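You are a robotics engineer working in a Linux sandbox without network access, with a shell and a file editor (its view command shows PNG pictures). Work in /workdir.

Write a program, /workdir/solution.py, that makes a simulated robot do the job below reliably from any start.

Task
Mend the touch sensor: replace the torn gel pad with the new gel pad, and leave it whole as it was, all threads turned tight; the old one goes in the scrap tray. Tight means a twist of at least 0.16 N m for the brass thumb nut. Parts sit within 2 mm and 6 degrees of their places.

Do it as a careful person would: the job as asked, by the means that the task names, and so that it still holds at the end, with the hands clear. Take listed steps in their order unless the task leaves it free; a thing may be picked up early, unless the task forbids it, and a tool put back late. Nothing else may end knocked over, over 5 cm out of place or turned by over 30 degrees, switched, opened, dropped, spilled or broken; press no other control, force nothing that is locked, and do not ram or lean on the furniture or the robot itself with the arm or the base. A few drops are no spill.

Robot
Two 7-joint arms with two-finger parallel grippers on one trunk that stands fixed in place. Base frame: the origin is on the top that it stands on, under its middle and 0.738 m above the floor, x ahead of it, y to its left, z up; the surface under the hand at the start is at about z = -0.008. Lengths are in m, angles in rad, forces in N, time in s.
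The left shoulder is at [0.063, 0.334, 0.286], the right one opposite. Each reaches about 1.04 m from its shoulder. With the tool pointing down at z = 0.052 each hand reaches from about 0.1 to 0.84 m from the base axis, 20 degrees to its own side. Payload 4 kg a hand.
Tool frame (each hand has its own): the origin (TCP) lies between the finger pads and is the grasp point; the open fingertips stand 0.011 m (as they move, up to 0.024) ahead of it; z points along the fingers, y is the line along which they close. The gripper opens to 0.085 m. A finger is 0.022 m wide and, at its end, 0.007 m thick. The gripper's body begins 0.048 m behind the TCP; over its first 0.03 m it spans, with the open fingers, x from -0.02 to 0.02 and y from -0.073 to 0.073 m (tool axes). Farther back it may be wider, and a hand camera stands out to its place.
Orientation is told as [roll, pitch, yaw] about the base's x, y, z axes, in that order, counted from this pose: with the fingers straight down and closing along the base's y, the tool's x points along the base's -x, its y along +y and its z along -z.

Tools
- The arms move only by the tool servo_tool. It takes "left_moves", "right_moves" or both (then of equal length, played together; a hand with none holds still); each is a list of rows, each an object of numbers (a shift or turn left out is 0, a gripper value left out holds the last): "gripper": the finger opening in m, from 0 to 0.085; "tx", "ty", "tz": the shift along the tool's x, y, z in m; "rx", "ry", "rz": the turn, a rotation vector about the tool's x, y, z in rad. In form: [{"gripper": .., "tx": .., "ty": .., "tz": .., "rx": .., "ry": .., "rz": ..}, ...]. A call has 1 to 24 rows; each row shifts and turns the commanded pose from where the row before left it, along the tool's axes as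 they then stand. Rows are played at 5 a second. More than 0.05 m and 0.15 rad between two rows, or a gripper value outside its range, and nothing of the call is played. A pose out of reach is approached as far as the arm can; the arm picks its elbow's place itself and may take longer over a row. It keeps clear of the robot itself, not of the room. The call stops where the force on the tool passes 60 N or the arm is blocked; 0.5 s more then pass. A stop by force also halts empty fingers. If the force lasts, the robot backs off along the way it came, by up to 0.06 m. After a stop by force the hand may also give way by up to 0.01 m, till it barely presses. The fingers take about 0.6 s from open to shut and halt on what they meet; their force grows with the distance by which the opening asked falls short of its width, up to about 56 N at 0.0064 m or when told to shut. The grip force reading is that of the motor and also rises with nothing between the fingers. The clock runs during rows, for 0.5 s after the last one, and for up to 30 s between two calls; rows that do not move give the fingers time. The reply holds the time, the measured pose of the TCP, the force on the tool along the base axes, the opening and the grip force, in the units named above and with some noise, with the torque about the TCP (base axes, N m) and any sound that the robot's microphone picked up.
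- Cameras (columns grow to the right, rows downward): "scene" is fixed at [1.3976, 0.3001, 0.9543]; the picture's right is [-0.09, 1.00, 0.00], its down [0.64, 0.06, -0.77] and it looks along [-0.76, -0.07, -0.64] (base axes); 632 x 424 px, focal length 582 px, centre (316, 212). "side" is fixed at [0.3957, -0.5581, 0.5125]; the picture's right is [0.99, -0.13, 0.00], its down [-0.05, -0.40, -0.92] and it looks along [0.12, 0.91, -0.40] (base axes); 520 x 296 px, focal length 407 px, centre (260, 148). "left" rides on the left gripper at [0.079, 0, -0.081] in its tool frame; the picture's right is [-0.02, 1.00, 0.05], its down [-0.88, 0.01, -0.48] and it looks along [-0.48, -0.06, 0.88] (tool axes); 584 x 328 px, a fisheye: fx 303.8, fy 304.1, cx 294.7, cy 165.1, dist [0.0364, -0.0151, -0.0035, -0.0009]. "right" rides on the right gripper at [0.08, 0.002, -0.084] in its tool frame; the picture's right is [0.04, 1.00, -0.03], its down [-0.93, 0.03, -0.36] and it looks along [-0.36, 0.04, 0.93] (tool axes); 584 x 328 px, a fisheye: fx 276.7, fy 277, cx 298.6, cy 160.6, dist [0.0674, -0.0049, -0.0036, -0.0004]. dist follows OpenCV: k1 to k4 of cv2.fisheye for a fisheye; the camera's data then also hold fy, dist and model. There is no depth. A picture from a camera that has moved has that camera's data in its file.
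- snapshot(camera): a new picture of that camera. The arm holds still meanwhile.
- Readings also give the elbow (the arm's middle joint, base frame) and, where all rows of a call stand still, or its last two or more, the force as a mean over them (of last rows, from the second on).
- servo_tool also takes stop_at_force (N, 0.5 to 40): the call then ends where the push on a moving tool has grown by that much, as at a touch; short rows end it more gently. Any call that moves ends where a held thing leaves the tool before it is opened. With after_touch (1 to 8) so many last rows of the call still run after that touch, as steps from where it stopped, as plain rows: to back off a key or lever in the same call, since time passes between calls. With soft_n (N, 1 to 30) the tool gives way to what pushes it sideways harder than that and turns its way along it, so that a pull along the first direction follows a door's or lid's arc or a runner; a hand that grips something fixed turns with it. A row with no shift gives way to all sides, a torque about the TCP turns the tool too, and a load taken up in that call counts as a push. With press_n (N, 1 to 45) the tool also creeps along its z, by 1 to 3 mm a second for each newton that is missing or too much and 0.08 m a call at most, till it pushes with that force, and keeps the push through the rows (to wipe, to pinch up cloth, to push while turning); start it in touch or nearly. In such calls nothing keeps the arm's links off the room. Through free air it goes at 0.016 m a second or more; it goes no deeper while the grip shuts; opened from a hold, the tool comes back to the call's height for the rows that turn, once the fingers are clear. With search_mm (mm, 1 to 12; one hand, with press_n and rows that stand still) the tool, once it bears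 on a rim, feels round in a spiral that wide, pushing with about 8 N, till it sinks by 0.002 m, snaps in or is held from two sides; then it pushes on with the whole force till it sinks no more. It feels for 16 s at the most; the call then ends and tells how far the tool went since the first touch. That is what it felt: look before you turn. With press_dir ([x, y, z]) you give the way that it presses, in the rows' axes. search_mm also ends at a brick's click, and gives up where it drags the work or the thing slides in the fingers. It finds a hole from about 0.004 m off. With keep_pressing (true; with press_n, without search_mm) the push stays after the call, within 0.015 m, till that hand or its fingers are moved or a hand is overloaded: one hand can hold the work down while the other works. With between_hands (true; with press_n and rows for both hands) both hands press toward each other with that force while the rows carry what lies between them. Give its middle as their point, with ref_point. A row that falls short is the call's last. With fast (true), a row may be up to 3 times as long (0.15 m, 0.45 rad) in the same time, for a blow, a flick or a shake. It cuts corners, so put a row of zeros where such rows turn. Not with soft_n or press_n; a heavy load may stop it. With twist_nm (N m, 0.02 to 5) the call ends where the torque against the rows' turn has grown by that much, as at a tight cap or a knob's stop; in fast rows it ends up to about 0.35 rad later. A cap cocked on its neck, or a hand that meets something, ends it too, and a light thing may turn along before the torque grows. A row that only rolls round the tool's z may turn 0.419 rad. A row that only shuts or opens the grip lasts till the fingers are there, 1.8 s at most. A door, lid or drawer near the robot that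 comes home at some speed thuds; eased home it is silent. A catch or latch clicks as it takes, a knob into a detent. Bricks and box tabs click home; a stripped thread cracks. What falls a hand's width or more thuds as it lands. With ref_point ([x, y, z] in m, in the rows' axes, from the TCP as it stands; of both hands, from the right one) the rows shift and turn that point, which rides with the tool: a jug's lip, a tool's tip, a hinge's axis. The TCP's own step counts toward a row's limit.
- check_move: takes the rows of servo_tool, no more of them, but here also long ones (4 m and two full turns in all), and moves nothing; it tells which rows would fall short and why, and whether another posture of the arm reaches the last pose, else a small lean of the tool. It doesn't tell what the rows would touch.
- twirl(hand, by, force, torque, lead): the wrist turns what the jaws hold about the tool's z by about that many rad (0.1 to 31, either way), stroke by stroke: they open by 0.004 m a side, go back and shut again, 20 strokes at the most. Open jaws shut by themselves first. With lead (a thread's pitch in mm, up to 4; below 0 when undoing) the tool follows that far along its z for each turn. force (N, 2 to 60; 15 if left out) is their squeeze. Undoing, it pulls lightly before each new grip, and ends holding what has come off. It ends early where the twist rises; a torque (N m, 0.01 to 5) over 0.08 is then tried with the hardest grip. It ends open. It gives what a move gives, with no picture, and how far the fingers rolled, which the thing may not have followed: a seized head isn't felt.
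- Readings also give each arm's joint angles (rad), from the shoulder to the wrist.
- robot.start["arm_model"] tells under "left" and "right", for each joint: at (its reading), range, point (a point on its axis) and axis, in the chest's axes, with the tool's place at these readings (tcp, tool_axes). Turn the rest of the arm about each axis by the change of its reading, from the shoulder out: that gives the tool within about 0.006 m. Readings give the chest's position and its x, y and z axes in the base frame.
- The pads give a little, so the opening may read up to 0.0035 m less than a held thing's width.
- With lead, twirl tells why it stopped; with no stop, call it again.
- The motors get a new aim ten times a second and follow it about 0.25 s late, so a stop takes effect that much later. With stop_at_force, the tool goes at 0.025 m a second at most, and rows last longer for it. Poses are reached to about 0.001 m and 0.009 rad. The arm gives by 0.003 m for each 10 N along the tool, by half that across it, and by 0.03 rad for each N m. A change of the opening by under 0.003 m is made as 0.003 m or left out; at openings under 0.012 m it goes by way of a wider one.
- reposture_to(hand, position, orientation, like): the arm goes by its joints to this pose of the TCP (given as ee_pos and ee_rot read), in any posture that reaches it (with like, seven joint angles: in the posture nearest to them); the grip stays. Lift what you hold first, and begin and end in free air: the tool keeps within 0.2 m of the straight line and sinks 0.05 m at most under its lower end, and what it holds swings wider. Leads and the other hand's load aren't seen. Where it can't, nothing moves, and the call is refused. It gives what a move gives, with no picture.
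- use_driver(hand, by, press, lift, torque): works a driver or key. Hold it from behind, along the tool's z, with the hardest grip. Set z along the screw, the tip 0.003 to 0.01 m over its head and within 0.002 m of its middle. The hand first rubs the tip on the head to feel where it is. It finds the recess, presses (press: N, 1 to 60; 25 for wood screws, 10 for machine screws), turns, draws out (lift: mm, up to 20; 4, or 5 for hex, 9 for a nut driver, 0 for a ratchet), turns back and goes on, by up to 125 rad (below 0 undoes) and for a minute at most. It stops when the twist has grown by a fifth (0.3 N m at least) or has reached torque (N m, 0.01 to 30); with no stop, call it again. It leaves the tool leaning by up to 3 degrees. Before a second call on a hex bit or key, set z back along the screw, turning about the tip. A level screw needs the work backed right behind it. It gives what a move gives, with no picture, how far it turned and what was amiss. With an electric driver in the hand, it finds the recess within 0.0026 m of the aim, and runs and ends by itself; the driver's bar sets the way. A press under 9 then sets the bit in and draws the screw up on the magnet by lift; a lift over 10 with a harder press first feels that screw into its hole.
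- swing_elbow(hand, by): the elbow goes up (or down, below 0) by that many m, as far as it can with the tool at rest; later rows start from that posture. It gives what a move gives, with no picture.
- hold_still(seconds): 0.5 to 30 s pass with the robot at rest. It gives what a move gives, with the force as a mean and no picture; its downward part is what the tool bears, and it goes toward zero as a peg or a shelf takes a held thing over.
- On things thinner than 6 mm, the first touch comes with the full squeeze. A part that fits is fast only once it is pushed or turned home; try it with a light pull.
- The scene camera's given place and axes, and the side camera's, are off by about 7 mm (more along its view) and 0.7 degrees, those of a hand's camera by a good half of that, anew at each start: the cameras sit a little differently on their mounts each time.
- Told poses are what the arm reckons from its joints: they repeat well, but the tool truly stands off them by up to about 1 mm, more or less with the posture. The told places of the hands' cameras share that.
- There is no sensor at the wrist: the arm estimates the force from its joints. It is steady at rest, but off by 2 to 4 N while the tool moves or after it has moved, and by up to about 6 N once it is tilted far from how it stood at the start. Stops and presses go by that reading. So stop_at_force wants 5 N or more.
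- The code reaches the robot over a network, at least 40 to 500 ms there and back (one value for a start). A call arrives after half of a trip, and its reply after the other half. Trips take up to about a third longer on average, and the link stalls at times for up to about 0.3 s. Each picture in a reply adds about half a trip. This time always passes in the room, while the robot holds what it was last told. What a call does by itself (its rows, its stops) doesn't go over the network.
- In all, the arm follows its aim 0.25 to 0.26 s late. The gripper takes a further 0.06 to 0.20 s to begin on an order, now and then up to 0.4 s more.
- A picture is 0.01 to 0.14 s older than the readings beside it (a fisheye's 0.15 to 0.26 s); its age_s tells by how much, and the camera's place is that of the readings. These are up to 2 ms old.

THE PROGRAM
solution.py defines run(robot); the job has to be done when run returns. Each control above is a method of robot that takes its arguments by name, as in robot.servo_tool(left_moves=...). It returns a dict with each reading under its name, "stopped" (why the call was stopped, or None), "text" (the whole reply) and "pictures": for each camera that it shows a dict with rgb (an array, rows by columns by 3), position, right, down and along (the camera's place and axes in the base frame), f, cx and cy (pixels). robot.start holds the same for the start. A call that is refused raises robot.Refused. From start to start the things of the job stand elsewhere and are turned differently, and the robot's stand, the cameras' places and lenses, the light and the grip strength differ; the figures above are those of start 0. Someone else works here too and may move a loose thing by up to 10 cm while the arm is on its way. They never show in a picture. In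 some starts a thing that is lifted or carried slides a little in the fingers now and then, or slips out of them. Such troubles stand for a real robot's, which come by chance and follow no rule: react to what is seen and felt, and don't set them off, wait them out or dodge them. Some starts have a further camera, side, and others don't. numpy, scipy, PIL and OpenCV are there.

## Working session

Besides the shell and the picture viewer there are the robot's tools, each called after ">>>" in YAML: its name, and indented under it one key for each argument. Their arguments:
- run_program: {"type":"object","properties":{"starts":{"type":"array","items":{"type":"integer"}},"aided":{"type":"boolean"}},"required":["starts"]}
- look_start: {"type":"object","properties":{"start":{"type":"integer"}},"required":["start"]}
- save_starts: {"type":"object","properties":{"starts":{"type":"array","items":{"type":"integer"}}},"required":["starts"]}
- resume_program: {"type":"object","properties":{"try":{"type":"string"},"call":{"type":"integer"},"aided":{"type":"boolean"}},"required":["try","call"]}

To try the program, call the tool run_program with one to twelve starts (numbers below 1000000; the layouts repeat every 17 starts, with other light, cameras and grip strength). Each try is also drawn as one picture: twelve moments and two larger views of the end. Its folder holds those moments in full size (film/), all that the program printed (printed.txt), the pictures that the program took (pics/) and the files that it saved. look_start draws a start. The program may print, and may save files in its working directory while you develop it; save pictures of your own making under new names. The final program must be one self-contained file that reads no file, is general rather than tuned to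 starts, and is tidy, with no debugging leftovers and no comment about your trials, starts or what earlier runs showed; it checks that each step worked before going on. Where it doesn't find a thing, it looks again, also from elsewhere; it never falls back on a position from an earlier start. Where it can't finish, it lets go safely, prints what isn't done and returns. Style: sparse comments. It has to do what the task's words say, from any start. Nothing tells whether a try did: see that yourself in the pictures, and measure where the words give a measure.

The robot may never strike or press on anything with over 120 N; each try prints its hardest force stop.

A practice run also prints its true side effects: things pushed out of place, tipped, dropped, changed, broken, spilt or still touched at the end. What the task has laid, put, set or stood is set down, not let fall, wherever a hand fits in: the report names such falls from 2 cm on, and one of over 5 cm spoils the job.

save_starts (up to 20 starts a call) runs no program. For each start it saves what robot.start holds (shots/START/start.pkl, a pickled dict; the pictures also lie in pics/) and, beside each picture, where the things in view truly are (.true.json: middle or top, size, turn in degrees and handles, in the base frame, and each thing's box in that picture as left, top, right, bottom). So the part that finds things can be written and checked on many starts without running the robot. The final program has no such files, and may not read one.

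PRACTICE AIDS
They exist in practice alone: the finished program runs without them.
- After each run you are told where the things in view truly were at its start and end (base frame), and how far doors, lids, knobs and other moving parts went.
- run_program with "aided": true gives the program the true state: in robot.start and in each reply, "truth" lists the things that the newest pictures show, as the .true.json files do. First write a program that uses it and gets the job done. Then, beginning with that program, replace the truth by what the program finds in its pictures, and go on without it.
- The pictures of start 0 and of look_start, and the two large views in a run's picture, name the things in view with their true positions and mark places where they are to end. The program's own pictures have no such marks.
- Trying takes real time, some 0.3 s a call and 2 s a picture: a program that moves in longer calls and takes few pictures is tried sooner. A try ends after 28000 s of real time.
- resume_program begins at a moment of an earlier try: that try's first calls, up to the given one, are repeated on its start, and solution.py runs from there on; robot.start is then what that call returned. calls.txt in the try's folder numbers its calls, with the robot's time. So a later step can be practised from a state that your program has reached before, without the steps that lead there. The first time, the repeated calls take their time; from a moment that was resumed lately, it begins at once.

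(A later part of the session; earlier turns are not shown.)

View /workdir/runs/028_start186/film.png

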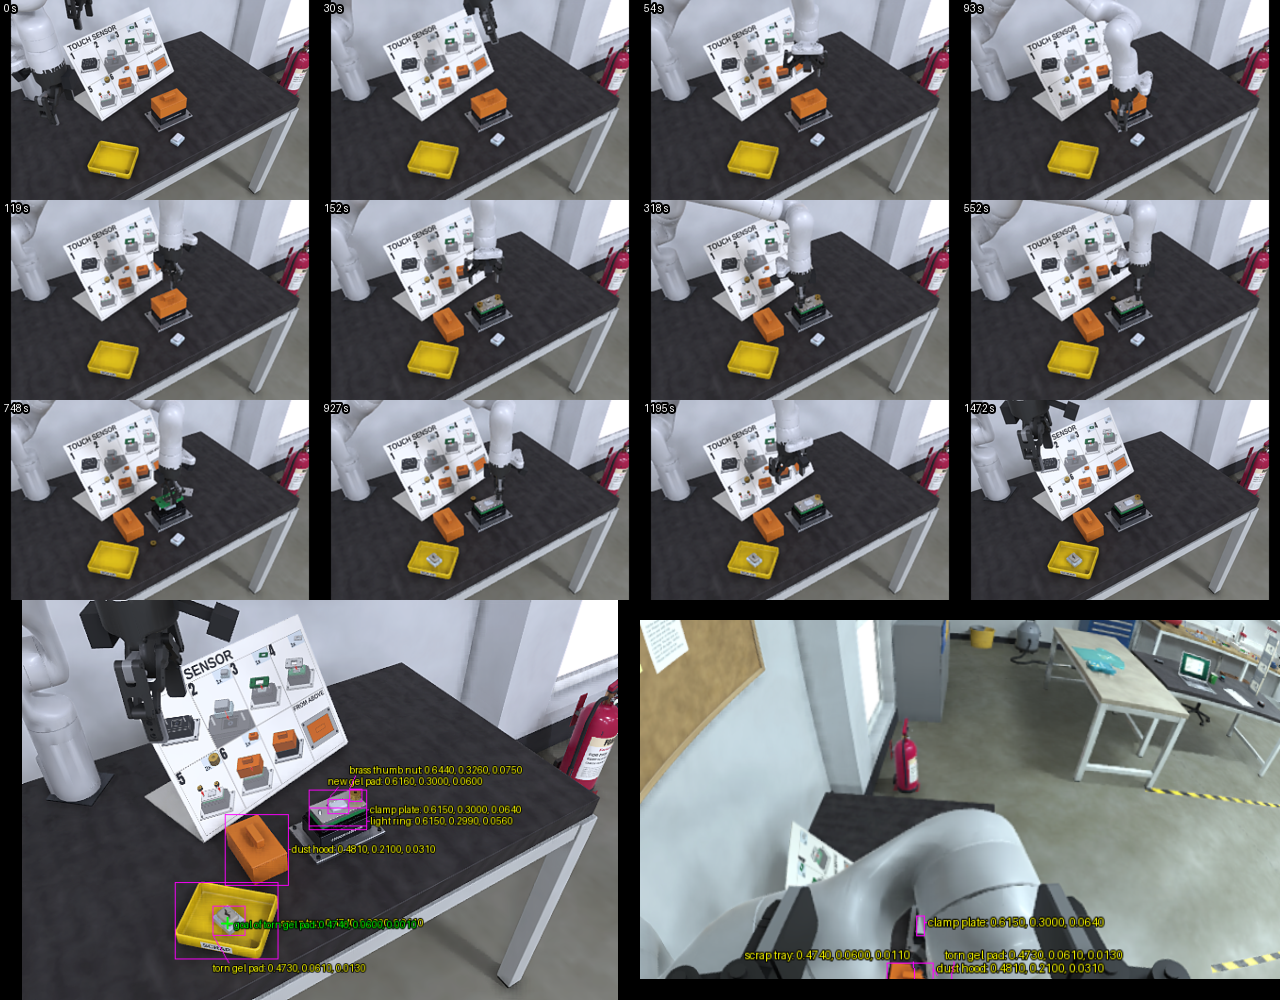

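```bash
cd /workdir && sed -n 460,960p solution.py
```

```text
    index = index[view.sees(apply(pose, part.points[index]), others)]
    points = apply(pose, part.points[index])
    pixels = view.project(points)
    along = view.project(points + part.tangents[index] @ R.T * 0.2 * MM) - pixels
    normals = np.column_stack([-along[:, 1], along[:, 0]]) / (norm(along)[:, None] + 1e-9)
    return index, pixels, normals


def match_edges(view, part, pose, reach, others=()):
    """For each visible sample, the colour step across it that lies within reach (in pixels)."""
    index, pixels, normals = outline(view, part, pose, others)
    steps = np.arange(-reach - 1.5, reach + 1.51, 0.5)
    along = normals[:, ::-1] * [1, -1]
    line = pixels[:, None] + steps[:, None] * normals[:, None]
    profile = np.mean([colours_at(view, line + k * along[:, None]) for k in (-1, 0, 1)], 0)
    slope = norm(profile[:, 2:] - profile[:, :-2])
    before, here, after = slope[:, :-2], slope[:, 1:-1], slope[:, 2:]
    steps = steps[2:-2]
    peaks = np.where((here >= before) & (here > after) & (here > 5), here / (here + 25), 0)
    best = (np.arange(len(index)), (peaks * np.exp(-(steps / reach) ** 2)).argmax(1))
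    curve = np.minimum(before[best] - 2 * here[best] + after[best], -1e-6)
    offset = steps[best[1]] + np.clip(0.25 * (before[best] - after[best]) / curve, -0.5, 0.5)
    return index, pixels + offset[:, None] * normals, normals, peaks[best]


FLAT, FREE = (0, 1, 5), (0, 1, 2, 3, 4, 5)
SCALE, MOUNT = (6,), (7, 8, 9, 10, 11, 12)


def fit(sights, pose, free=FLAT, reaches=(5, 3, 2, 2)):
    """Refine a pose on sights of (view, part, the part's place in that pose, other solids).

    SCALE and MOUNT among the free values also adjust the parts' size and the camera's mount.
    """
    free = list(free)
    spread = np.array([0.01] * 3 + [0.15] * 3 + [0.05] + [0.005] * 3 + [0.01] * 3)[free]
    fix, parts = sights[0][0].fix, {sight[1] for sight in sights}

    def placed(T, part, place):
        return T @ frame(np.array(place) * part.scale * MM)

    def moved(x):
        axes = level(pose[:3, 3], yaw_of(pose))
        return axes @ frame(x[:3], x[3:6]) @ inv(axes) @ pose

    for reach in reaches:
        matches = [match_edges(v, p, placed(pose, p, place), reach, o) for v, p, place, o in sights]
        strength = np.concatenate([m[3] for m in matches])
        if np.count_nonzero(strength) < 8:
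            break
        old_fix = fix.copy()

        def errors(x):
            fix[:] = old_fix @ frame(x[7:10], x[10:13])
            T = moved(x) @ np.diag([1 + x[6]] * 3 + [1])
            return np.concatenate([
                ((v.project(apply(placed(T, p, place), p.points[index])) - found) * normals).sum(1)
                for (v, p, place, _), (index, found, normals, _) in zip(sights, matches)])

        x = np.zeros(13)
        error = errors(x)
        J = np.column_stack([(errors(1e-5 * np.eye(13)[k]) - error) / 1e-5 for k in free])
        for soft in (0.6, 0.4, 0.25, 0.25):
            weight = strength / (1 + ((error + J @ x[free]) / (soft * reach)) ** 2)
            x[free] = -np.linalg.solve((J.T * weight) @ J + np.diag(spread ** -2), (J.T * weight) @ error)
        errors(x)
        pose = moved(x)
        if x[6]:
            for part in parts:
                part.resize(part.scale * (1 + x[6]))
    return pose


def fit_part(views, part, pose, others=(), **options):
    return fit([(view, part, (0, 0, 0), others) for view in views], pose, **options)


def edge_hits(view, part, pose, others):
    """How well each visible sample of the outline lies on an edge of the picture, and its normal."""
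    index, found, normals, strength = match_edges(view, part, pose, 2, others)
    off = norm(found - view.project(apply(pose, part.points[index])))
    return np.clip(strength / 0.35, 0, 1) * np.clip(2 - off / 0.8, 0, 1), normals


def agreement(view, part, pose, others=()):
    """The share of the part's outline that lies on edges of the picture."""
    hits, _ = edge_hits(view, part, pose, others)
    return hits.sum() / max(len(hits), 0.2 * part.sharp.sum())


def least_agreement(view, part, pose, others):
    """That share in the worst direction, which is small for a mere stripe."""
    hits, normals = edge_hits(view, part, pose, others)
    weights = (normals @ [np.cos(all_round(12) / 2), np.sin(all_round(12) / 2)]) ** 2
    return (hits @ weights / (weights.sum(0) + 1e-6)).min()


# ---------------------------------------------------------------- finding things

def coloured(rgb, colour):
    hsv = cv2.cvtColor(np.float32(rgb).reshape(-1, 1, 3) / 255, cv2.COLOR_RGB2HSV)
    hue, saturation, value = np.moveaxis(hsv.reshape(np.shape(rgb)), -1, 0)
    if colour == "pale":
        return (saturation < 0.33) & (value > 0.28)
    if colour == "metal":
        return ~coloured(rgb, "green") & (saturation < 0.65) & (value > 0.28)
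    low, high, least = {"orange": (10, 37, 0.55), "reddish": (0, 37, 0.55), "yellow": (34, 70, 0.55),
                        "green": (105, 178, 0.25), "brass": (25, 66, 0.3)}[colour]
    match = (hue > low) & (hue < high) & (saturation > least) & (value > 0.1)
    return match | (value > 0.93) if colour == "brass" else match


def blobs(view, colour):
    mask = coloured(cv2.GaussianBlur(view.rgb, (0, 0), 0.8), colour).astype(np.uint8)
    mask = cv2.morphologyEx(mask, cv2.MORPH_OPEN, np.ones((3, 3)))
    contours, _ = cv2.findContours(mask, cv2.RETR_EXTERNAL, cv2.CHAIN_APPROX_NONE)
    return sorted((c for c in contours if cv2.contourArea(c) > 100), key=cv2.contourArea, reverse=True)


def hood_places(views):
    """Rough places of orange things of the hood's size, the likeliest first."""
    found = []
    for view in views:
        for blob in blobs(view, "orange"):
            place = view.on_plane(blob[:, 0].mean(0), 0.075)
            area = cv2.contourArea(blob) * (norm(place - view.eye) / view.focal[0]) ** 2
            if 0.003 < area < 0.018 and norm(place) < 1.0:
                around = place + lattice(box(0.015, 0.015, -0.01, 0.01), 0.01)
                votes = sum((coloured(colours_at(v, v.project(around)), "orange") & v.sees(around)).mean()
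                            for v in views)
                found.append((-votes * min(area, 0.007) ** 2, place))
    places = []
    for place in cheapest(found):
        if all(norm(place - other) > 0.07 for other in places):
            places.append(place)
    return places


def footprint(view, colour, foot, top, smallest, largest):
    """Pose and size of an upright coloured box that is wholly in view, or None."""
    for blob in blobs(view, colour):
        if not view.covers(blob[:, 0]).all():
            continue
        low, high = (cv2.convexHull(np.float32(view.on_plane(blob[:, 0], z)[:, :2] / MM)) for z in (foot, top))
        area, common = cv2.intersectConvexConvex(low, high)
        if area <= 0:
            continue
        centre, sides, degrees = cv2.minAreaRect(common)
        size = np.sort(sides)[::-1] * MM
        if (size > smallest).all() and (size < largest).all() and area > 0.85 * np.prod(sides):
            yaw = np.radians(degrees + (90 if sides[0] < sides[1] else 0))
            return level((centre[0] * MM, centre[1] * MM, foot), yaw), size
    return None


def edge_field(view, grid, others):
    """Edge directions, as doubled angles, of the picture laid flat on the grid."""
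    pixels = np.float32(view.project(grid))
    image = cv2.GaussianBlur(cv2.remap(view.rgb, pixels, None, cv2.INTER_LINEAR), (0, 0), 0.8)
    gradient = cv2.Sobel(image, -1, 1, 0) / 8 + 1j * cv2.Sobel(image, -1, 0, 1) / 8
    field = (gradient ** 2).sum(-1) / ((np.abs(gradient) ** 2).sum(-1) + 80)
    coarse = view.sees(grid[::3, ::3], others)
    seen = np.kron(coarse, np.ones((3, 3)))[:len(grid), :len(grid)] * view.covers(pixels, 4)
    return np.float32(field.real * seen), np.float32(field.imag * seen)


def search(view, part, spot, posture, radius, others, keep):
    """Turn and slide the part about a spot to where its outline meets the most edges; gives (cost, pose)."""
    yaws = all_round(2 * int(10 + 200 * part.size[0]))
    if abs(posture[2, 2]) > 0.999:
        yaws = yaws[:1 if part.kind == "nut" else len(yaws) // 2]
    guesses = [level(spot, yaw) @ posture for yaw in yaws]
    centre = apply(guesses[0], part.middle)
    cell = max(1.1 * norm(centre - view.eye) / view.focal[0], part.size[0] / 55)
    shifts = int(radius / cell)
    grid = square_grid(centre, radius + 1.2 * norm(part.size), cell)
    real, imaginary = edge_field(view, grid, others)
    span, found = 2 * shifts + 1, []
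    for guess in guesses:
        points, R = apply(guess, part.points), guess[:3, :3]
        index = rim_seen(view.eye, part, guess)
        index = index[::max(1, len(index) // 50)]
        edge_on = part.thin and abs(R[:, 2] @ (centre - view.eye)) < 0.35 * norm(centre - view.eye)
        if len(index) < 12 or edge_on:
            continue
        flat, ahead = (view.eye + (p - view.eye) * (centre[2] - view.eye[2]) / (p[:, 2:] - view.eye[2])
                       for p in (points[index], points[index] + part.tangents[index] @ R.T * MM))
        angles = 2 * np.arctan2(*(ahead - flat).T[1::-1]) + np.pi
        cells = np.clip(np.round((flat - grid[0, 0]) / cell).astype(int) - shifts, 0, len(grid) - span)
        score = np.zeros((span, span), np.float32)
        for (j, i, _), angle in zip(cells, np.float32(angles)):
            score += real[i:i + span, j:j + span] * np.cos(angle)
            score += imaginary[i:i + span, j:j + span] * np.sin(angle)
        for _ in range(max(2, keep // len(guesses))):
            _, peak, _, (j, i) = cv2.minMaxLoc(score)
            found.append((peak / len(index), frame(((j - shifts) * cell, (i - shifts) * cell, 0)) @ guess))
            cv2.circle(score, (j, i), 8, -99, -1)
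    kept = []
    for peak, pose in sorted(found, key=lambda item: -item[0]):
        if sum(apart(pose, other) < 0.01 for _, other in kept) < 3 and looks_like(view, part, pose, others):
            kept.append((-peak, pose))
            if len(kept) == keep:
                break
    return kept


def looks_like(view, part, pose, others=()):
    points = part.lit_face(pose)
    points = points[view.sees(points, others)]
    return len(points) > 2 and coloured(colours_at(view, view.project(points)), part.colour).mean() > 0.65


def shows_tear(view, pad, pose):
    points = apply(pose, lattice(box(10, 5, 24, 24), 1) * pad.scale * MM)
    grey = colours_at(view, view.project(points)).mean(-1)
    return np.percentile(grey, 6) < 0.65 * np.percentile(grey, 70)


def shows_neck(view, nut, pose):
    """The top of an upright nut is even all the way out from its hole."""
    rings = [np.array(circle(9, 15))[:, :3] * [share, share, 1] for share in np.linspace(0.5, 1, 10)]
    grey = colours_at(view, view.project(apply(pose, np.array(rings) * nut.scale * MM))).mean(-1)
    return np.median(np.ptp(grey, axis=0)) > 0.125 * (grey.mean() + 10)


def tray_solids(pose, size):
    return [(pose, b) for b in (box(*size / 2, -0.004, -0.001), *walls(*size / 2, 0, 0.025, 0.006))]


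def tray_shown(view, pose, size, others):
    points = apply(pose, lattice(box(*size / 2 - 0.01, 0, 0), 0.008))
    points = points[view.sees(points, others + grown(view.hand, 0.004))]
    return len(points) > 10 and coloured(colours_at(view, view.project(points)), "yellow").mean() > 0.75


def plain(view):
    """Pixels without an edge or a strong colour."""
    smooth = cv2.GaussianBlur(view.rgb, (0, 0), 1.5)
    light = np.log(smooth.mean(-1) + 30)
    slope = np.hypot(cv2.Sobel(light, -1, 1, 0), cv2.Sobel(light, -1, 0, 1)) / 8
    return (slope < 0.03) & (np.ptp(smooth, axis=-1) < 0.3 * smooth.max(-1) + 12)


class Table:
    """Where the bare table top is, as far as it is seen around the sensor."""

    CELL = 0.005

    def __init__(self, views, sensor, solids):
        self.grid = square_grid(sensor[:3, 3], 0.6, self.CELL)
        solids = grown(solids, 0.008)
        near = norm(self.grid - sensor[:3, 3]) < 0.15
        votes = np.zeros(self.grid.shape[:2])
        for view in views:
            pixels = view.project(self.grid)
            seen = view.sees(self.grid, solids + grown(view.hand, 0.004))
            grey = sample(cv2.GaussianBlur(view.rgb.mean(-1), (0, 0), 1.5), pixels)
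            usual = np.median(grey[seen & near])
            even = seen & (sample(cv2.erode(np.float32(plain(view)), np.ones((3, 3))), pixels) > 0.5)
            patches, _ = ndimage.label(even & (grey < 2.2 * usual + 20))
            seeds = np.bincount(patches[near & (grey < 1.3 * usual)], minlength=1)
            bare = np.isin(patches, 1 + np.flatnonzero(seeds[1:] > 20))
            votes += bare * 2.0 - seen
        covered = np.all([behind(self.grid, v.eye, grown(solids, 0.012)) for v in views], 0)
        pieces, _ = ndimage.label(ndimage.binary_opening((votes > 0) | covered, iterations=2))
        self.mask = pieces == pieces[len(pieces) // 2, len(pieces) // 2]
        specks, _ = ndimage.label(~self.mask)
        self.mask |= np.bincount(specks.ravel())[specks] < 25
        self.inside = ndimage.distance_transform_edt(self.mask) * self.CELL
        self.outside = ndimage.distance_transform_edt(~self.mask) * self.CELL
        # What is not bare table may rise like the leaflet does, which leans away from the sensor.
        crossed = self.read(1.0 * (self.inside < 0.02), np.linspace(sensor[:3, 3], self.grid, 60)).mean(0)
        depth = np.maximum(self.outside, crossed * norm(self.grid - sensor[:3, 3]) - 0.025)
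        self.hazard = np.where(self.mask, -1, np.minimum(1.6 * (depth - 0.004), TALLEST))

    def read(self, layer, points):
        return sample(layer, (points - self.grid[0, 0]) / self.CELL)

    def patches(self, view, part, solids):
        """Pixels amid patches of the part's colour that stand out on the table, those nearest to its size first."""
        pixels = view.project(self.grid)
        rgb, seen = colours_at(view, pixels), self.mask & view.sees(self.grid, solids + grown(view.hand, 0.004))
        usual = np.median(rgb[seen], 0) if seen.any() else 0
        labels, count = ndimage.label(seen & coloured(rgb, part.colour) & ((rgb - 1.4 * usual).max(-1) > 10))
        shares = np.bincount(labels.ravel()) * self.CELL ** 2 / np.prod(part.size[:2])
        return cheapest((abs(np.log(shares[k])), pixels[labels == k].mean(0))
                        for k in range(1, count + 1) if 0.15 < shares[k] < 5)


# ---------------------------------------------------------------- the arms

def rows_along(poses):
    steps = [inv(A) @ B for A, B in zip(poses, poses[1:])]
    return [dict(zip(("tx", "ty", "tz", "rx", "ry", "rz"), map(float, [*S[:3, 3], *turn_of(S)]))) for S in steps]


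class Arm:
    WRIST = np.array([0, 0, -0.31])
    UPPER_ARM, FOREARM = 0.42, 0.314
    BEHIND_HAND = np.vstack([lattice(box(0.03, 0.035, -0.11, -0.065, x=0.085), 0.015),
                             lattice(box(0.048, 0.048, -0.25, -0.1), 0.04),
                             lattice(box(0.065, 0.065, -0.37, -0.25), 0.05)])

    def __init__(self, robot, hand):
        self.robot, self.hand = robot, hand
        model = robot.start["arm_model"][hand]
        self.shoulder = np.add(robot.start["chest position"], [*model["point"][0][:2], model["point"][1][2]])
        self.sense = np.sign(model["axis"][0][2])
        self.snapped = False
        self.read(robot.start)
        self.forget_aim()
        self.mount = inv(self.pose) @ View(robot.start["pictures"][hand]).told
        self.fix = np.eye(4)
        self.stowed = False

    def read(self, reply):
        keys = "ee_pos", "ee_rot", "finger_gap", "grasp_force", "joint angles", "elbow"
        position, angles, self.gap, self.squeeze, self.joints, self.elbow = (reply[f"{self.hand}_{k}"] for k in keys)
        self.pose = frame(position, Rotation.from_euler("xyz", angles).as_rotvec()) @ FINGERS_DOWN
        self.stopped, self.text = reply["stopped"] or "", reply["text"]
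        self.dropped = "left the tool" in self.stopped
        self.snapped |= "snap" in self.text

    def forget_aim(self, strained=False):
        """Go on from the measured pose. Under strain the commanded one lies elsewhere, as the next move shows."""
        self.aim, self.readings = self.pose, 0 if strained else 1

    def bearing(self, point):
        return np.arctan2(*(point - self.shoulder)[1::-1])

    def twist(self, pose):
        """The wrist's roll, from the middle of its range."""
        return wrap(yaw_of(pose) - self.bearing(apply(pose, self.WRIST)) - np.pi)

    def strain(self, pose):
        """How awkward a pose is: twisted, leaning, far, near, or with a straight wrist. Infinite if out of reach."""
        if pose[2, 2] > -0.4 or abs(slant_of(pose)) > 0.95:
            return np.inf
        wrist, twist = apply(pose, self.WRIST) - self.shoulder, self.twist(pose)
        span, radius = norm(wrist), norm(wrist[:2])
        if not 0.26 + 0.03 * (pose[2, 2] > -0.75) < span < 0.71 or radius < 0.17 or abs(twist) > 2.4:
            return np.inf
        forearm = np.arcsin(wrist[2] / span) - np.arccos(
            (self.FOREARM ** 2 + span ** 2 - self.UPPER_ARM ** 2) / (2 * self.FOREARM * span))
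        out = np.array([*wrist[:2] / radius, 0])
        along, under = np.cos(forearm) * out + np.sin(forearm) * UP, np.sin(forearm) * out - np.cos(forearm) * UP
        x, y, z = pose[:3, :3].T
        bend = np.arccos(min(1, along @ z))
        swivel = abs(np.arctan2(out[0] * z[1] - out[1] * z[0], under @ z))
        roll = abs(twist + wrap(np.arctan2(along @ y, along @ x) - twist))
        if not 0.1 < bend < 1.7 + min(0.25, pose[2, 3]) or swivel > 1.2 + min(1, bend) or roll > 2.7:
            return np.inf
        return (0.5 * twist ** 2 + 3 * abs(lean_of(pose)) + 6 * abs(slant_of(pose)) + 2 * max(0, swivel - 1)
                + 30 * max(0, span - 0.66) + 8 * max(0, 0.4 - bend) + 8 * max(0, roll - 2.4))

    def raise_elbow(self, slack=0.3):
        wrist = apply(self.pose, self.WRIST) - self.shoulder
        upright, plane = np.cross(wrist, UP), np.cross(wrist, self.elbow - self.shoulder)
        if upright @ plane < np.cos(slack) * norm(upright) * norm(plane):
            before = self.pose
            self.read(self.robot.swing_elbow(hand=self.hand, by=0.3))
            self.forget_aim()

    def sweep(self, start, end):
        """Poses from start to end that wind the wrist the right way and keep off the arm's own base."""
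        roll = self.sense * self.joints[6]
        a, b = ([*(apply(T, self.WRIST) - self.shoulder), self.twist(T), lean_of(T), slant_of(T)]
                for T in (start, end))
        a[3] = roll + wrap(a[3] - roll)
        count = min(16, int(max(apart(start, end) / 0.039, norm(np.subtract(a, b)[3:]) / 0.25)) + 1)
        nearest, poses = min(0.3, norm(a[:2]), norm(b[:2])), []
        for x, y, z, twist, lean, slant in np.linspace(a, b, count + 1)[1:-1]:
            out = max(1, nearest / np.hypot(x, y))
            wrist = self.shoulder + [x * out, y * out, z]
            poses.append(tool(wrist, self.bearing(wrist) + np.pi + twist, lean, slant) @ frame(-self.WRIST))
        return [start, *poses, end]

    def can_follow(self, poses):
        try:
            reply = self.robot.check_move(**{f"{self.hand}_moves": rows_along([self.aim, *poses])})
        except self.robot.Refused:
            return False
        return "short" not in reply["text"]

    def servo(self, rows, **options):
        self.read(self.robot.servo_tool(**{f"{self.hand}_moves": rows}, **options))
        if self.stopped:
            self.forget_aim()

    def move(self, *goals, gap=None, step=0.04, rest=0, touch=None):
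        """Go through the goals. With touch (N), tell whether something was met on the way."""
        path = [self.aim]
        for goal in goals:
            start, change = path[-1], inv(path[-1]) @ goal
            count = int(np.ceil(max(norm(change[:3, 3]) / step, norm(turn_of(change)) / 0.135, 0.1)))
            path += [between(start, goal, (k + 1) / count) for k in range(count)]
        path += path[-1:] * rest
        for first in range(1, len(path), 24):
            piece = path[first:first + 24]
            rows = rows_along([self.aim, *piece])
            if gap is not None:
                rows[0]["gripper"] = float(gap)
            self.aim = piece[-1]
            self.servo(rows, **({"stop_at_force": touch} if touch else {}))
            if touch and "force" in self.stopped:
                return True
            if self.stopped:
                raise Trouble(self.stopped)
            self.check_aim(2 if touch else 1)
            if not touch:
                # Rows add to the commanded pose, which the readings only scatter around.
                self.readings += 1
                self.aim = between(self.aim, self.pose, 1 / min(self.readings, 12))
        return False

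    def check_aim(self, slack):
        miss = inv(self.aim) @ self.pose
        if self.readings and max(norm(miss[:3, 3]) / (4 * MM), norm(turn_of(miss)) / 0.028) > slack:
            self.forget_aim(strained=True)
            raise Trouble("the arm fell short")

    def touch_down(self, goal, step=2 * MM, beyond=0.012, early=MM):
        """Sink to the goal and beyond until something bears the tool; a stop that comes early must repeat."""
        for _ in range(4):
            before = self.pose[2, 3]
            if not self.move(raised(goal, -beyond), step=step, touch=7):
                return False
            if not goal[2, 3] + early < self.pose[2, 3] < before - MM:
                break
        return True

    def press(self, force, **options):
        self.servo([{"tz": 0.0}] * 8, press_n=force, **options)
        self.forget_aim(strained=not self.stopped)

    def pull_up(self, rise, tries):
        """Rise slowly, and aim higher while something holds the tool back; tells whether it got away."""
        enough = self.pose[2, 3] + 0.6 * rise
        for _ in range(tries):
            self.servo(rows_along([raised(self.aim, dz) for dz in np.linspace(0, rise, 13)]) + [{"tz": 0.0}] * 4)
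            if self.stopped or self.pose[2, 3] > enough:
                break
        self.forget_aim(strained=not self.stopped)
        if self.dropped:
            raise Trouble(self.stopped)
        return self.pose[2, 3] > enough

    def grip(self, gap):
        self.servo([{"gripper": float(np.clip(gap, 0, 0.085))}, {"tz": 0.0}, {"tz": 0.0}])

    def twirl(self, **options):
        self.read(self.robot.twirl(hand=self.hand, **options))
        self.forget_aim()

    def reposture(self, radius, height, lean):
        """Untwist the arm, with the wrist at that radius and height and at its present bearing."""
        bearing = self.bearing(apply(self.pose, self.WRIST))
        wrist = apply(level(self.shoulder * [1, 1, 0], bearing), (radius, 0, height))
        pose = tool(wrist, bearing + np.pi, lean) @ frame(-self.WRIST)
        if self.pose[2, 3] < 0.4:
            with suppress(Trouble):
                self.move(at_height(self.aim, 0.42))
        self.read(self.robot.reposture_to(
            hand=self.hand, position=pose[:3, 3].tolist(),
            orientation=Rotation.from_matrix((pose @ FINGERS_DOWN)[:3, :3]).as_euler("xyz").tolist(),
            like=[float(self.sense * bearing), 0.2, 0.0, 1.2, 0.0, 1.2, 0.0]))
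        self.forget_aim()

    def stow(self):
        if not self.stowed:
            self.reposture(0.2, 0.9, 1.2)
            self.stowed = True

    def unstow(self):
        self.reposture(0.38, 0.73, 0.2)
        self.stowed = False

    def untangle(self):
        """Undo a flip of the shoulder or the wrist."""
        if max(abs(self.joints[2]), abs(self.joints[4])) > 1.6 or self.joints[5] < 0:
            self.unstow()

    def view(self):
        return View(self.robot.snapshot(camera=self.hand)["pictures"][self.hand], self)


# ---------------------------------------------------------------- the bench: what is where, and ways across it

class Bench:
    def __init__(self, robot):
        self.robot = robot
        self.arms = [Arm(robot, "left"), Arm(robot, "right")]
        self.feet = [np.zeros(3), *(arm.shoulder * [1, 1, 0] for arm in self.arms)]
        self.arm = self.main_arm = self.table = self.tray = self.held = self.grasp = None
        self.base, self.hood = Part("base", "base"), Part("dust hood", "hood")
        self.nuts = [Part("first thumb nut", "nut"), Part("second thumb nut", "nut")]
        self.plate, self.ring = Part("clamp plate", "plate"), Part("light ring", "ring")
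        self.torn, self.new = Part("torn gel pad", "pad"), Part("new gel pad", "pad")
        self.parts = [self.base, self.hood, *self.nuts, self.plate, self.ring, self.torn, self.new]
        self.sights, self.shunned, self.barred = [], [], []
```

```bash
cd /workdir && sed -n 960,1370p solution.py
```

```text
    @property
    def ground(self):
        return self.base.pose[2, 3]

    def solids(self, without=None):
        found = [solid for part in self.parts if part.pose is not None and part not in (without, self.held)
                 for solid in part.solids()]
        return found + (tray_solids(*self.tray) if self.tray else [])

    def hand_points(self, poses, gap):
        points = np.vstack([Arm.BEHIND_HAND, *(lattice(b, 0.012) for b in hand_boxes(gap))])
        return np.vstack([apply(T, points) for T in poses])

    def moving_points(self, poses, gap):
        load = [apply(T @ inv(self.grasp.pose), self.held.body) for T in poses if self.held]
        return np.vstack([self.hand_points(poses, gap), *load])

    def hazard(self, points):
        return self.table.read(self.table.hazard, points) if self.table else np.full(len(points), TALLEST)

    def route(self, goal, gap):
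        """Up, across and down to the goal, as low as is clear."""
        start = self.arm.aim
        if apart(start, goal) < 0.006 and turn_between(start, goal) < 0.1:
            return [at_height(start, max(start[2, 3], goal[2, 3])), goal]
        way = self.arm.sweep(at_height(start, 0), at_height(goal, 0))
        points = self.moving_points(way, max(gap, self.arm.gap))
        below = np.maximum(tops(points, grown(self.solids(), (0.015, 0.015, 0))), self.hazard(points))
        unforeseen = TALLEST_LOOSE - 0.015 if apart(start, goal) > 0.06 else 0.01
        height = max((np.maximum(below, unforeseen) - points[:, 2]).max() + 0.02, min(start[2, 3], goal[2, 3]))
        heights = np.linspace(max(height, start[2, 3]), max(height, goal[2, 3]), len(way))
        return [*(raised(T, z) for T, z in zip(way, heights)), goal]

    def risk(self, pose, gap):
        points = self.hand_points([pose], gap)
        return max(0, (self.hazard(points) - points[:, 2]).max())

    def clear_poses(self, options, gap, without=None, margin=0.0):
        """The (cost, tool pose) options that meet no known thing, the best first; nearing the unknown costs extra."""
        solids = grown(self.solids(without), (3 * MM, 3 * MM, 0))

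        def extra(pose):
            low = raised(pose, -margin)
            points, risk = self.hand_points([low], gap), self.risk(low, gap)
            below = np.maximum(tops(points, solids), self.ground if self.table else -1)
            stops = sum(apart(pose, T) < 0.04 and turn_between(pose, T) < 0.35 for T in self.barred)
            if (points[:, 2] < below - MM).any() or risk > (0 if margin else 0.06) or stops > 1:
                return np.inf
            return 20 * np.ceil(risk / 0.015) + 300 * stops

        return best_first(options, extra)

    def attainable(self, options, gap, without=None, margin=0.0):
        """Those of the clear poses that the arm can get to."""
        for _, pose in itertools.islice(self.clear_poses(options, gap, without, margin), 30):
            if self.arm.can_follow(self.route(pose, gap)):
                yield pose

    def in_reach(self, poses):
        return [(0, pose) for pose in poses if np.isfinite(self.arm.strain(pose))]

    @contextmanager
    def heading_for(self, goal):
        """Remember a pose that the arm is kept from reaching."""
        try:
            yield
        except Trouble:
            if not self.arm.dropped:
                self.barred.append(goal)
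            raise

    def go(self, goal, gap=None):
        arm, width = self.arm, gap or self.arm.gap
        way = self.route(goal, width)[:-1]
        lowest = self.moving_points([goal], width)[:, 2].min()
        wary = min(max(self.risk(goal, width), TALLEST_LOOSE - lowest), way[-1][2, 3] - goal[2, 3])
        with self.heading_for(goal):
            while len(way) > 2 and abs(arm.twist(goal) - arm.twist(arm.aim)) + 4 * apart(goal, arm.aim) > 1:
                arm.move(*way[:8], gap=gap)
                arm.raise_elbow()
                way = way[8:] or way[-1:]
            arm.move(*way, raised(goal, wary), gap=gap, rest=2)
            if lean_of(goal) > 0.7:
                arm.raise_elbow(0.5)
            if wary > MM and arm.move(goal, step=5 * MM, rest=2, touch=10):
                raise self.bumped()

    def bumped(self):
        """The hand met something: keep off that place, and look for the loose things anew."""
        self.shunned.append((level(self.arm.pose[:3, 3]), box(0.05, 0.05, -MM, 0)))
        for part in self.parts:
            part.strayed |= part.pose is not None and part is not self.torn and not part.seated
        return Trouble("something is in the hand's way")

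    def look(self, point, distance, twist, lean=0.35, aside=0.0):
        """A picture of a place from about that distance and side, or None."""
        arm = self.arm
        gap = None if self.held else 0.085
        if not self.held:
            arm.untangle()
        back = frame(-apply(arm.mount, np.array([aside, -0.12, 1]) * distance))
        poses = [raised(tool(point, arm.bearing(point) + np.pi + twist + turn, lean + nod) @ back, higher)
                 for higher, nod, turn in itertools.product((0, 0.06, 0.13), (0, 0.25, -0.35, -0.7), (0, -0.5, 0.5))]
        for pose in itertools.islice(self.attainable(self.in_reach(poses), gap or arm.gap, margin=0.02), 3):
            try:
                self.go(pose, gap)
                return arm.view()
            except Trouble:
                if self.held:
                    raise
        return None

    def looks(self, point, distance, *angles):
        return filter(None, (self.look(point, distance, *np.atleast_1d(angle)) for angle in angles))

    # ------------------------------------------------------------ the sensor

    def place_of(self, part):
        side = 2 * self.nuts.index(part) - 1 if part.kind == "nut" else 0
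        return side * STUD_X, 0, part.drawing.get("seat", 0)

    def add_sights(self, views):
        shown = [self.hood] if self.hood.seated else [self.plate, *self.nuts]
        for view, part in itertools.product(views, [self.base, *shown]):
            others = [] if part is self.hood else grown(self.solids(part), (0, 0, -MM))
            self.sights.append((view, part, self.place_of(part), others))

    def set_sensor(self, pose, scale):
        for part in self.parts:
            built_in = part is not self.new and part.pose is part.seat
            part.resize(scale)
            part.seat = pose @ frame(np.array(self.place_of(part)) * scale * MM)
            if built_in:
                part.pose = part.seat

    def fit_sensor(self, free, reaches):
        pose = fit(self.sights, self.base.pose, free, reaches)
        self.set_sensor(pose, self.base.scale)
        scores = [agreement(view, part, part.seat, others) for view, part, _, others in self.sights]
        return np.mean(scores)

    def rough_places(self):
        yield from hood_places([View(p) for p in self.robot.start["pictures"].values()])[:2]
        for arm in self.arms:
            arm.stow()
        cameras = self.robot.start["pictures"]
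        yield from hood_places([View(self.robot.snapshot(camera=c)["pictures"][c]) for c in cameras])[:3]

    def use(self, arm):
        for other in self.arms:
            if other is not arm:
                other.stow()
        if arm is not self.arm or arm.stowed:
            arm.unstow()
        self.arm = arm

    def find_sensor(self):
        """Find the closed sensor from high up; gives the pictures."""
        for place in self.rough_places():
            self.main_arm = min(self.arms, key=lambda arm: abs(norm((place - arm.shoulder)[:2]) - 0.45))
            self.use(self.main_arm)
            views = list(self.looks(place, 0.37, 0, (-1.1, 0.35, 0.25), (1.1, 0.35, 0.25)))
            for view in views:
                outline_seen = footprint(view, "orange", 0.043, 0.093, (0.095, 0.055), (0.145, 0.095))
                if outline_seen is None:
                    continue
                self.arm.fix[:], self.sights = np.eye(4), []
                self.set_sensor(at_height(outline_seen[0], -0.005), outline_seen[1][0] / 0.119)
                self.add_sights([view])
                self.fit_sensor(FLAT + (2,) + SCALE, (10, 6, 4))
                self.sights = []
                self.add_sights(views)
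                if self.fit_sensor(FLAT + (2,) + SCALE + MOUNT, (16, 12, 8, 5, 3, 2, 2)) > 0.6:
                    return views
        raise Trouble("the sensor was not found")

    def touch_table(self):
        """The table's height where the shut fingers meet it."""
        arm = self.arm
        spots = [(cost, spot @ tool(UP * (tip_reach(0) + 0.03), 0)) for cost, spot in self.free_spots(self.nuts[0])]
        poses = [(cost + arm.strain(T), T) for cost, T in spots]
        for pose in itertools.islice(self.attainable(poses, 0, margin=0.03), 0, 12, 4):
            self.go(pose, 0.0)
            arm.move(raised(pose, -0.023), step=0.005, touch=10)
            touched = arm.touch_down(raised(pose, -0.03), step=MM, early=-1)
            height = arm.pose[2, 3] - tip_reach(0)
            if touched and abs(height - self.ground) < 5 * MM:
                return height
        raise Trouble("the table was not felt where it was seen")

    def measure_studs(self):
        first = len(self.sights)
        self.add_sights(self.looks(self.plate.pose[:3, 3], 0.17, (-1.2, 0), (0, 0), (1.2, 0)))
        self.fit_sensor(FLAT + SCALE + MOUNT, (4, 3, 2, 2))
        self.sights = [sight for sight in self.sights[first:] if sight[1] is not self.base]
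        if not self.sights or self.fit_sensor(FLAT, (3, 2, 2)) < 0.5:
            raise Trouble("the clamp plate and its nuts were not seen under the hood")

    def survey(self):
        """Pictures from several sides and a touch fix the sensor's pose and size, and the camera's mount."""
        self.table = self.tray = None
        views = self.find_sensor()
        self.spot_tray(views)
        self.table = Table(views, self.base.pose, self.solids())
        self.add_sights(self.looks(apply(self.hood.pose, (0, 0, 0.02)), 0.22,
                                   (1.3, -0.1), (0, 0.35, 0.5), (0, 0.35, -0.5), (-1.3, -0.1)))
        self.fit_sensor(FLAT + (2,) + SCALE + MOUNT, (8, 5, 3, 2, 2))
        self.set_sensor(at_height(self.base.pose, self.touch_table()), self.base.scale)
        self.fit_sensor(FLAT + SCALE + MOUNT, (5, 3, 2, 2))
        self.find(self.new, self.base.pose[:3, 3], views)
        if not self.spot_tray(views):
            self.find_tray()
        views += self.looks(self.tray[0][:3, 3], 0.45, 0.9, -0.6)
        self.table = Table(views, self.base.pose, self.solids())

    # ------------------------------------------------------------ loose things

    def spot_costs(self, part, centres):
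        """Near the sensor is best, by a free way, well within reach and well away from the table's edge."""
        table, sensor = self.table, self.base.pose[:3, 3]
        ways = np.linspace(sensor, centres, 20)
        loose = [solid for solid in self.solids(part) if apart(solid[0], self.base.pose) > 0.05]
        loose = tops(table.grid, grown(loose, min(0.026, part.size[1] / 2))) > -0.5
        passing = table.read(loose * 1.0, ways).mean(0)
        cramped = np.min([norm(ways - foot) / min(0.13, norm(sensor - foot)) for foot in self.feet], (0, 1))
        reach = norm((centres - self.arm.shoulder)[:, :2])
        # The top certainly spans what stands on it.
        known = np.vstack([self.feet, *(apply(T, corners(b)) for T, b in self.solids())])
        span = cv2.convexHull(np.float32(known[:, :2]))
        beyond = np.array([-cv2.pointPolygonTest(span, tuple(map(float, c[:2])), True) for c in centres])
        # The robot stands amid the top, so its edge is on the sensor's other side. A dropped hood rolls that far.
        across = self.base.pose[:3, 1]
        outward = (centres - sensor) @ across * np.sign(sensor @ across) + 0.02
        excesses = [1 - cramped, abs(reach - 0.46) - 0.14, beyond, 0.1 - table.read(table.inside, centres), outward]
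        weights = [30, 30, 10, 12, 50 if part is self.hood else 4]
        return (4 + 8 * passing) * norm(centres - sensor) + weights @ np.maximum(0, excesses)

    def free_spots(self, part):
        table = self.table
        solids = self.solids(part) + (grown(self.new.solids(), 0.03) if part is self.hood else [])
        free = table.mask & (tops(table.grid, grown(solids + self.shunned, table.CELL)) < -0.5)
        for foot in self.feet:
            free &= norm(table.grid - foot) > 0.1
        room = ndimage.distance_transform_edt(free) * table.CELL
        centres = table.grid[::3, ::3][room[::3, ::3] > 0.025] * [1, 1, 0] + self.ground * UP
        costs, rim, spots = self.spot_costs(part, centres), lattice(box(*part.size[:2] / 2, 0, 0), 0.015), []
        for yaw in yaw_of(self.base.pose) + all_round(8):
            margin = table.read(room, centres[:, None] + apply(level((0, 0, 0), yaw), rim)).min(1)
            total = costs + 100 * np.maximum(0, 0.032 - margin) + 100 * (margin < 0.015)
            total += 30 * np.maximum(0, 0.13 - margin) * part.toppled
            chosen = np.argsort(total).take(2 ** np.arange(10) - 1, mode="clip")
            spots += [(total[k], level(centres[k], yaw)) for k in chosen if total[k] < 100]
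        return spots

    def scan(self, centre, distance):
        """Pictures of a place from several sides, then of the table around it."""
        yield from self.looks(centre, distance, 0, 1.2)
        yield from self.looks(centre, 0.45, -1.2, 0)
        for bearing in all_round(6):
            point = apply(level(centre, bearing), (0.27, 0, 0))
            if self.table.read(self.table.outside, point[None])[0] < 0.08:
                yield from self.looks(point, 0.4, 0)

    def spot_tray(self, views):
        for view in views:
            tray = footprint(view, "yellow", self.ground + 0.004, self.ground + 0.026, (0.11, 0.08), (0.19, 0.14))
            if tray:
                self.tray = tray
                return True
        return False

    def find_tray(self):
        if not self.spot_tray(self.scan((self.tray[0] if self.tray else self.base.pose)[:3, 3], 0.36)):
            raise Trouble("the scrap tray was not found")

    def fallen(self, view, part, pixel, heights, radius=0.035):
        """Rough poses of the part, lying anyhow near that pixel on things of those heights."""
        others, (upright, *tilted) = self.solids(part), part.postures()
        ways = [*itertools.product(heights, tilted), *((z + dz, upright) for z in heights for dz in (0, 0.012, 0.024))]
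        found = []
        for z, posture in ways:
            rise = apply(posture, part.middle)[2]
            found += search(view, part, view.on_plane(pixel, z + rise) - rise * UP, posture, radius, others, 3)
        return cheapest(found)[:40 if part.thin else 10]

    def support(self, part, pose):
        return max(self.ground, *tops(apply(pose, part.face), self.solids(part)))

    def deck(self, part):
        """The height of the sensor's top as it is built up now."""
        return tops(apply(self.base.pose, [(0, 0.021, 0)]), self.solids(part))[0]

    def likeliest(self, views, part, poses):
        """(cost, pose) of those poses that the views bear out; it costs more to float or be sunk into something."""
        others, found = self.solids(part), []
        for pose in poses:
            score = min(agreement(view, part, pose, others) for view in views)
            body = apply(pose, part.body)
            air = (body[:, 2] - np.maximum(tops(body, grown(others, (-2 * MM, -2 * MM, 0))), self.ground)).min()
            doubt = 0.04 * (tilt_of(pose) > 0.3)
            if doubt or apart(pose, part.seat) > 3 * MM:
                doubt += np.clip((abs(air) - MM) * (40 if len(views) > 1 else 5), 0, 0.2)
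            if (score > max(0.5, 0.45 + doubt) and body[:, 2].min() > self.ground - (0.006 if len(views) > 1 else 0.03)
                    and min(least_agreement(view, part, pose, others) for view in views) > 0.35):
                found.append((doubt - score, pose))
        return found

    def sightings(self, view, part, centre):
        """(cost, pose) for the ways in which the part may be lying in this picture."""
        others = self.solids(part)
        found = search(view, part, [*centre[:2], self.ground], np.eye(4), 0.75 * view.eye[2], others, 12)
        poses = [fit_part([view], part, T, others) for _, T in found if self.could_lie(part, T)]
        alike = [s for s in others if part.colour in ("pale", "metal") or apart(s[0], self.base.pose) > 0.01]
        rough = self.fallen(view, part, view.project(self.plate.seat[:3, 3]), [self.deck(part)])
        rough += self.fallen(view, part, view.project(self.base.pose[:3, 3] + 0.02 * UP), [self.ground], 0.12)
        for pixel in self.table.patches(view, part, grown(alike, 2 * MM))[:3]:
            rough += self.fallen(view, part, pixel, [self.ground])
        poses += [fit_part([view], part, T, others, free=FREE) for T in (part.seat, *rough) if self.could_lie(part, T)]
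        return self.likeliest([view], part, [T for T in poses if looks_like(view, part, T, others)])

    def could_lie(self, part, pose):
        """Amid bare table, not where it was grasped for in vain, not inside the sensor, and not where its twin is."""
        middle, face = apply(pose, part.middle), apply(pose, part.face)
        around = middle + np.array(circle(norm(part.size[:2]) / 2 / MM + 22, 0))[:, :3] * MM
        others = [other for other in self.parts if other is not part and other.pose is not None]
        sensor = [solid for other in others if other.seated for solid in other.solids()]
        twins = [apply(other.pose, other.middle) for other in others if other.kind == part.kind]
        return ((self.table.read(self.table.outside, around) < 0.004).mean() > 0.2
                and sum(apart(pose, T) < 0.01 and abs(tilt_of(pose) - tilt_of(T)) < 0.3 for T in part.missed) < 2
                and (tops(face, sensor) < face[:, 2] + 0.003).mean() > 0.7
                and all(norm(middle[:2] - twin[:2]) > 0.012 for twin in twins))

    def confirm(self, part, pose):
        """Take a close look from two sides, and if the part is there or near by, keep its pose."""
        others, middle = self.solids(part), apply(pose, part.middle)
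        views, rough, heights = [], [pose], [self.ground]
        reaches = (4, 3, 2, 2) if part.small else (7, 5, 3, 2, 2) if part.thin else (12, 8, 5, 3, 2)
        if apart(pose, self.base.pose) < 0.1:
            rough += [part.seat]
            heights += [self.ground + self.base.boxes[0, 1, 2], self.deck(part)]
        for view in self.looks(middle, 0.2, (-0.7, 0.05), (0.7, 0.05)):
            views.append(view)
            rough += self.fallen(view, part, view.project(middle), heights)
        poses = (fit_part(views, part, T, others, free=FREE, reaches=reaches) for T in rough if views)
        poses = [T for T in poses if self.could_lie(part, T) and all(self.right_one(view, part, T) for view in views)]
        poses = cheapest(self.likeliest(views, part, poses))
        if not poses:
            return False
        pose = self.levelled(views, part, self.top_up(part, poses[0]))
        if part.pose is not None and np.trace((inv(part.pose) @ pose)[:2, :2]) < 0:
            pose = pose @ level((0, 0, 0), np.pi)
        part.pose, part.strayed = pose, False
        return True

    def top_up(self, part, pose):
        """Both faces of a thin part look alike. One that has tipped off the sensor has its top away from it."""
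        away = (pose - self.base.pose)[:3, 3]
        if part.thin and pose[:3, 2] @ (UP + 0.25 * away / norm(away)) < 0:
            return pose @ frame(2 * part.middle, (np.pi, 0, 0))
        return pose

    def levelled(self, views, part, pose):
        """The pose laid on its nearest face, at the height of its seat or support if near, where the views allow."""
        others = self.solids(part)

        def score(T):
            return min(agreement(view, part, T, others) for view in views)

        if part.kind == "nut":
            pose = pose @ level((0, 0, 0), np.arctan2(pose[2, 1], pose[2, 0]))
        up = pose[2, :3]
        face, angle = np.sign(up) * (abs(up) == abs(up).max()), np.arccos(min(1, abs(up).max()))
        if angle * part.size[0] > 0.01:
            return pose
        laid = pose @ frame(part.middle, np.cross(face, up) / np.sinc(angle / np.pi)) @ frame(-part.middle)
        foot = apply(laid, part.body)[:, 2].min()
        heights = (part.seat[2, 3], 2 * MM), (self.support(part, laid), 4 * MM), (foot, MM)
        fits = (fit_part(views, part, raised(laid, z - foot), others) for z, slack in heights if abs(z - foot) < slack)
        return next((T for T in fits if score(T) > score(pose) - 0.15), pose)

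    def right_one(self, view, part, pose):
        upright = tilt_of(pose) < 0.5
        if upright and part.kind == "pad" and shows_tear(view, part, pose) != (part is self.torn):
            return False
        if upright and part.kind == "nut" and shows_neck(view, part, pose):
            return False
        return looks_like(view, part, pose, self.solids(part))

    def find(self, part, centre, views=()):
        tried = []
        for batch in itertools.chain([views], zip(self.scan(centre, 0.3))):
            before = len(tried)
            for pose in cheapest(item for view in batch for item in self.sightings(view, part, centre)):
                near = [apart(pose, other) < 0.025 for other in tried]
                if len(tried) < before + 2 and sum(near) < 3 and not any(near[before:]):
                    if self.confirm(part, pose):
                        return
                    tried.append(pose)
        raise Lost(f"the {part.name} was not found")

    def take_stock(self):
        for part in self.parts:
            if part.strayed and not self.confirm(part, part.pose):
                self.find(part, part.pose[:3, 3])


# ---------------------------------------------------------------- the repair

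class Repair(Bench):
    def __init__(self, robot):
```

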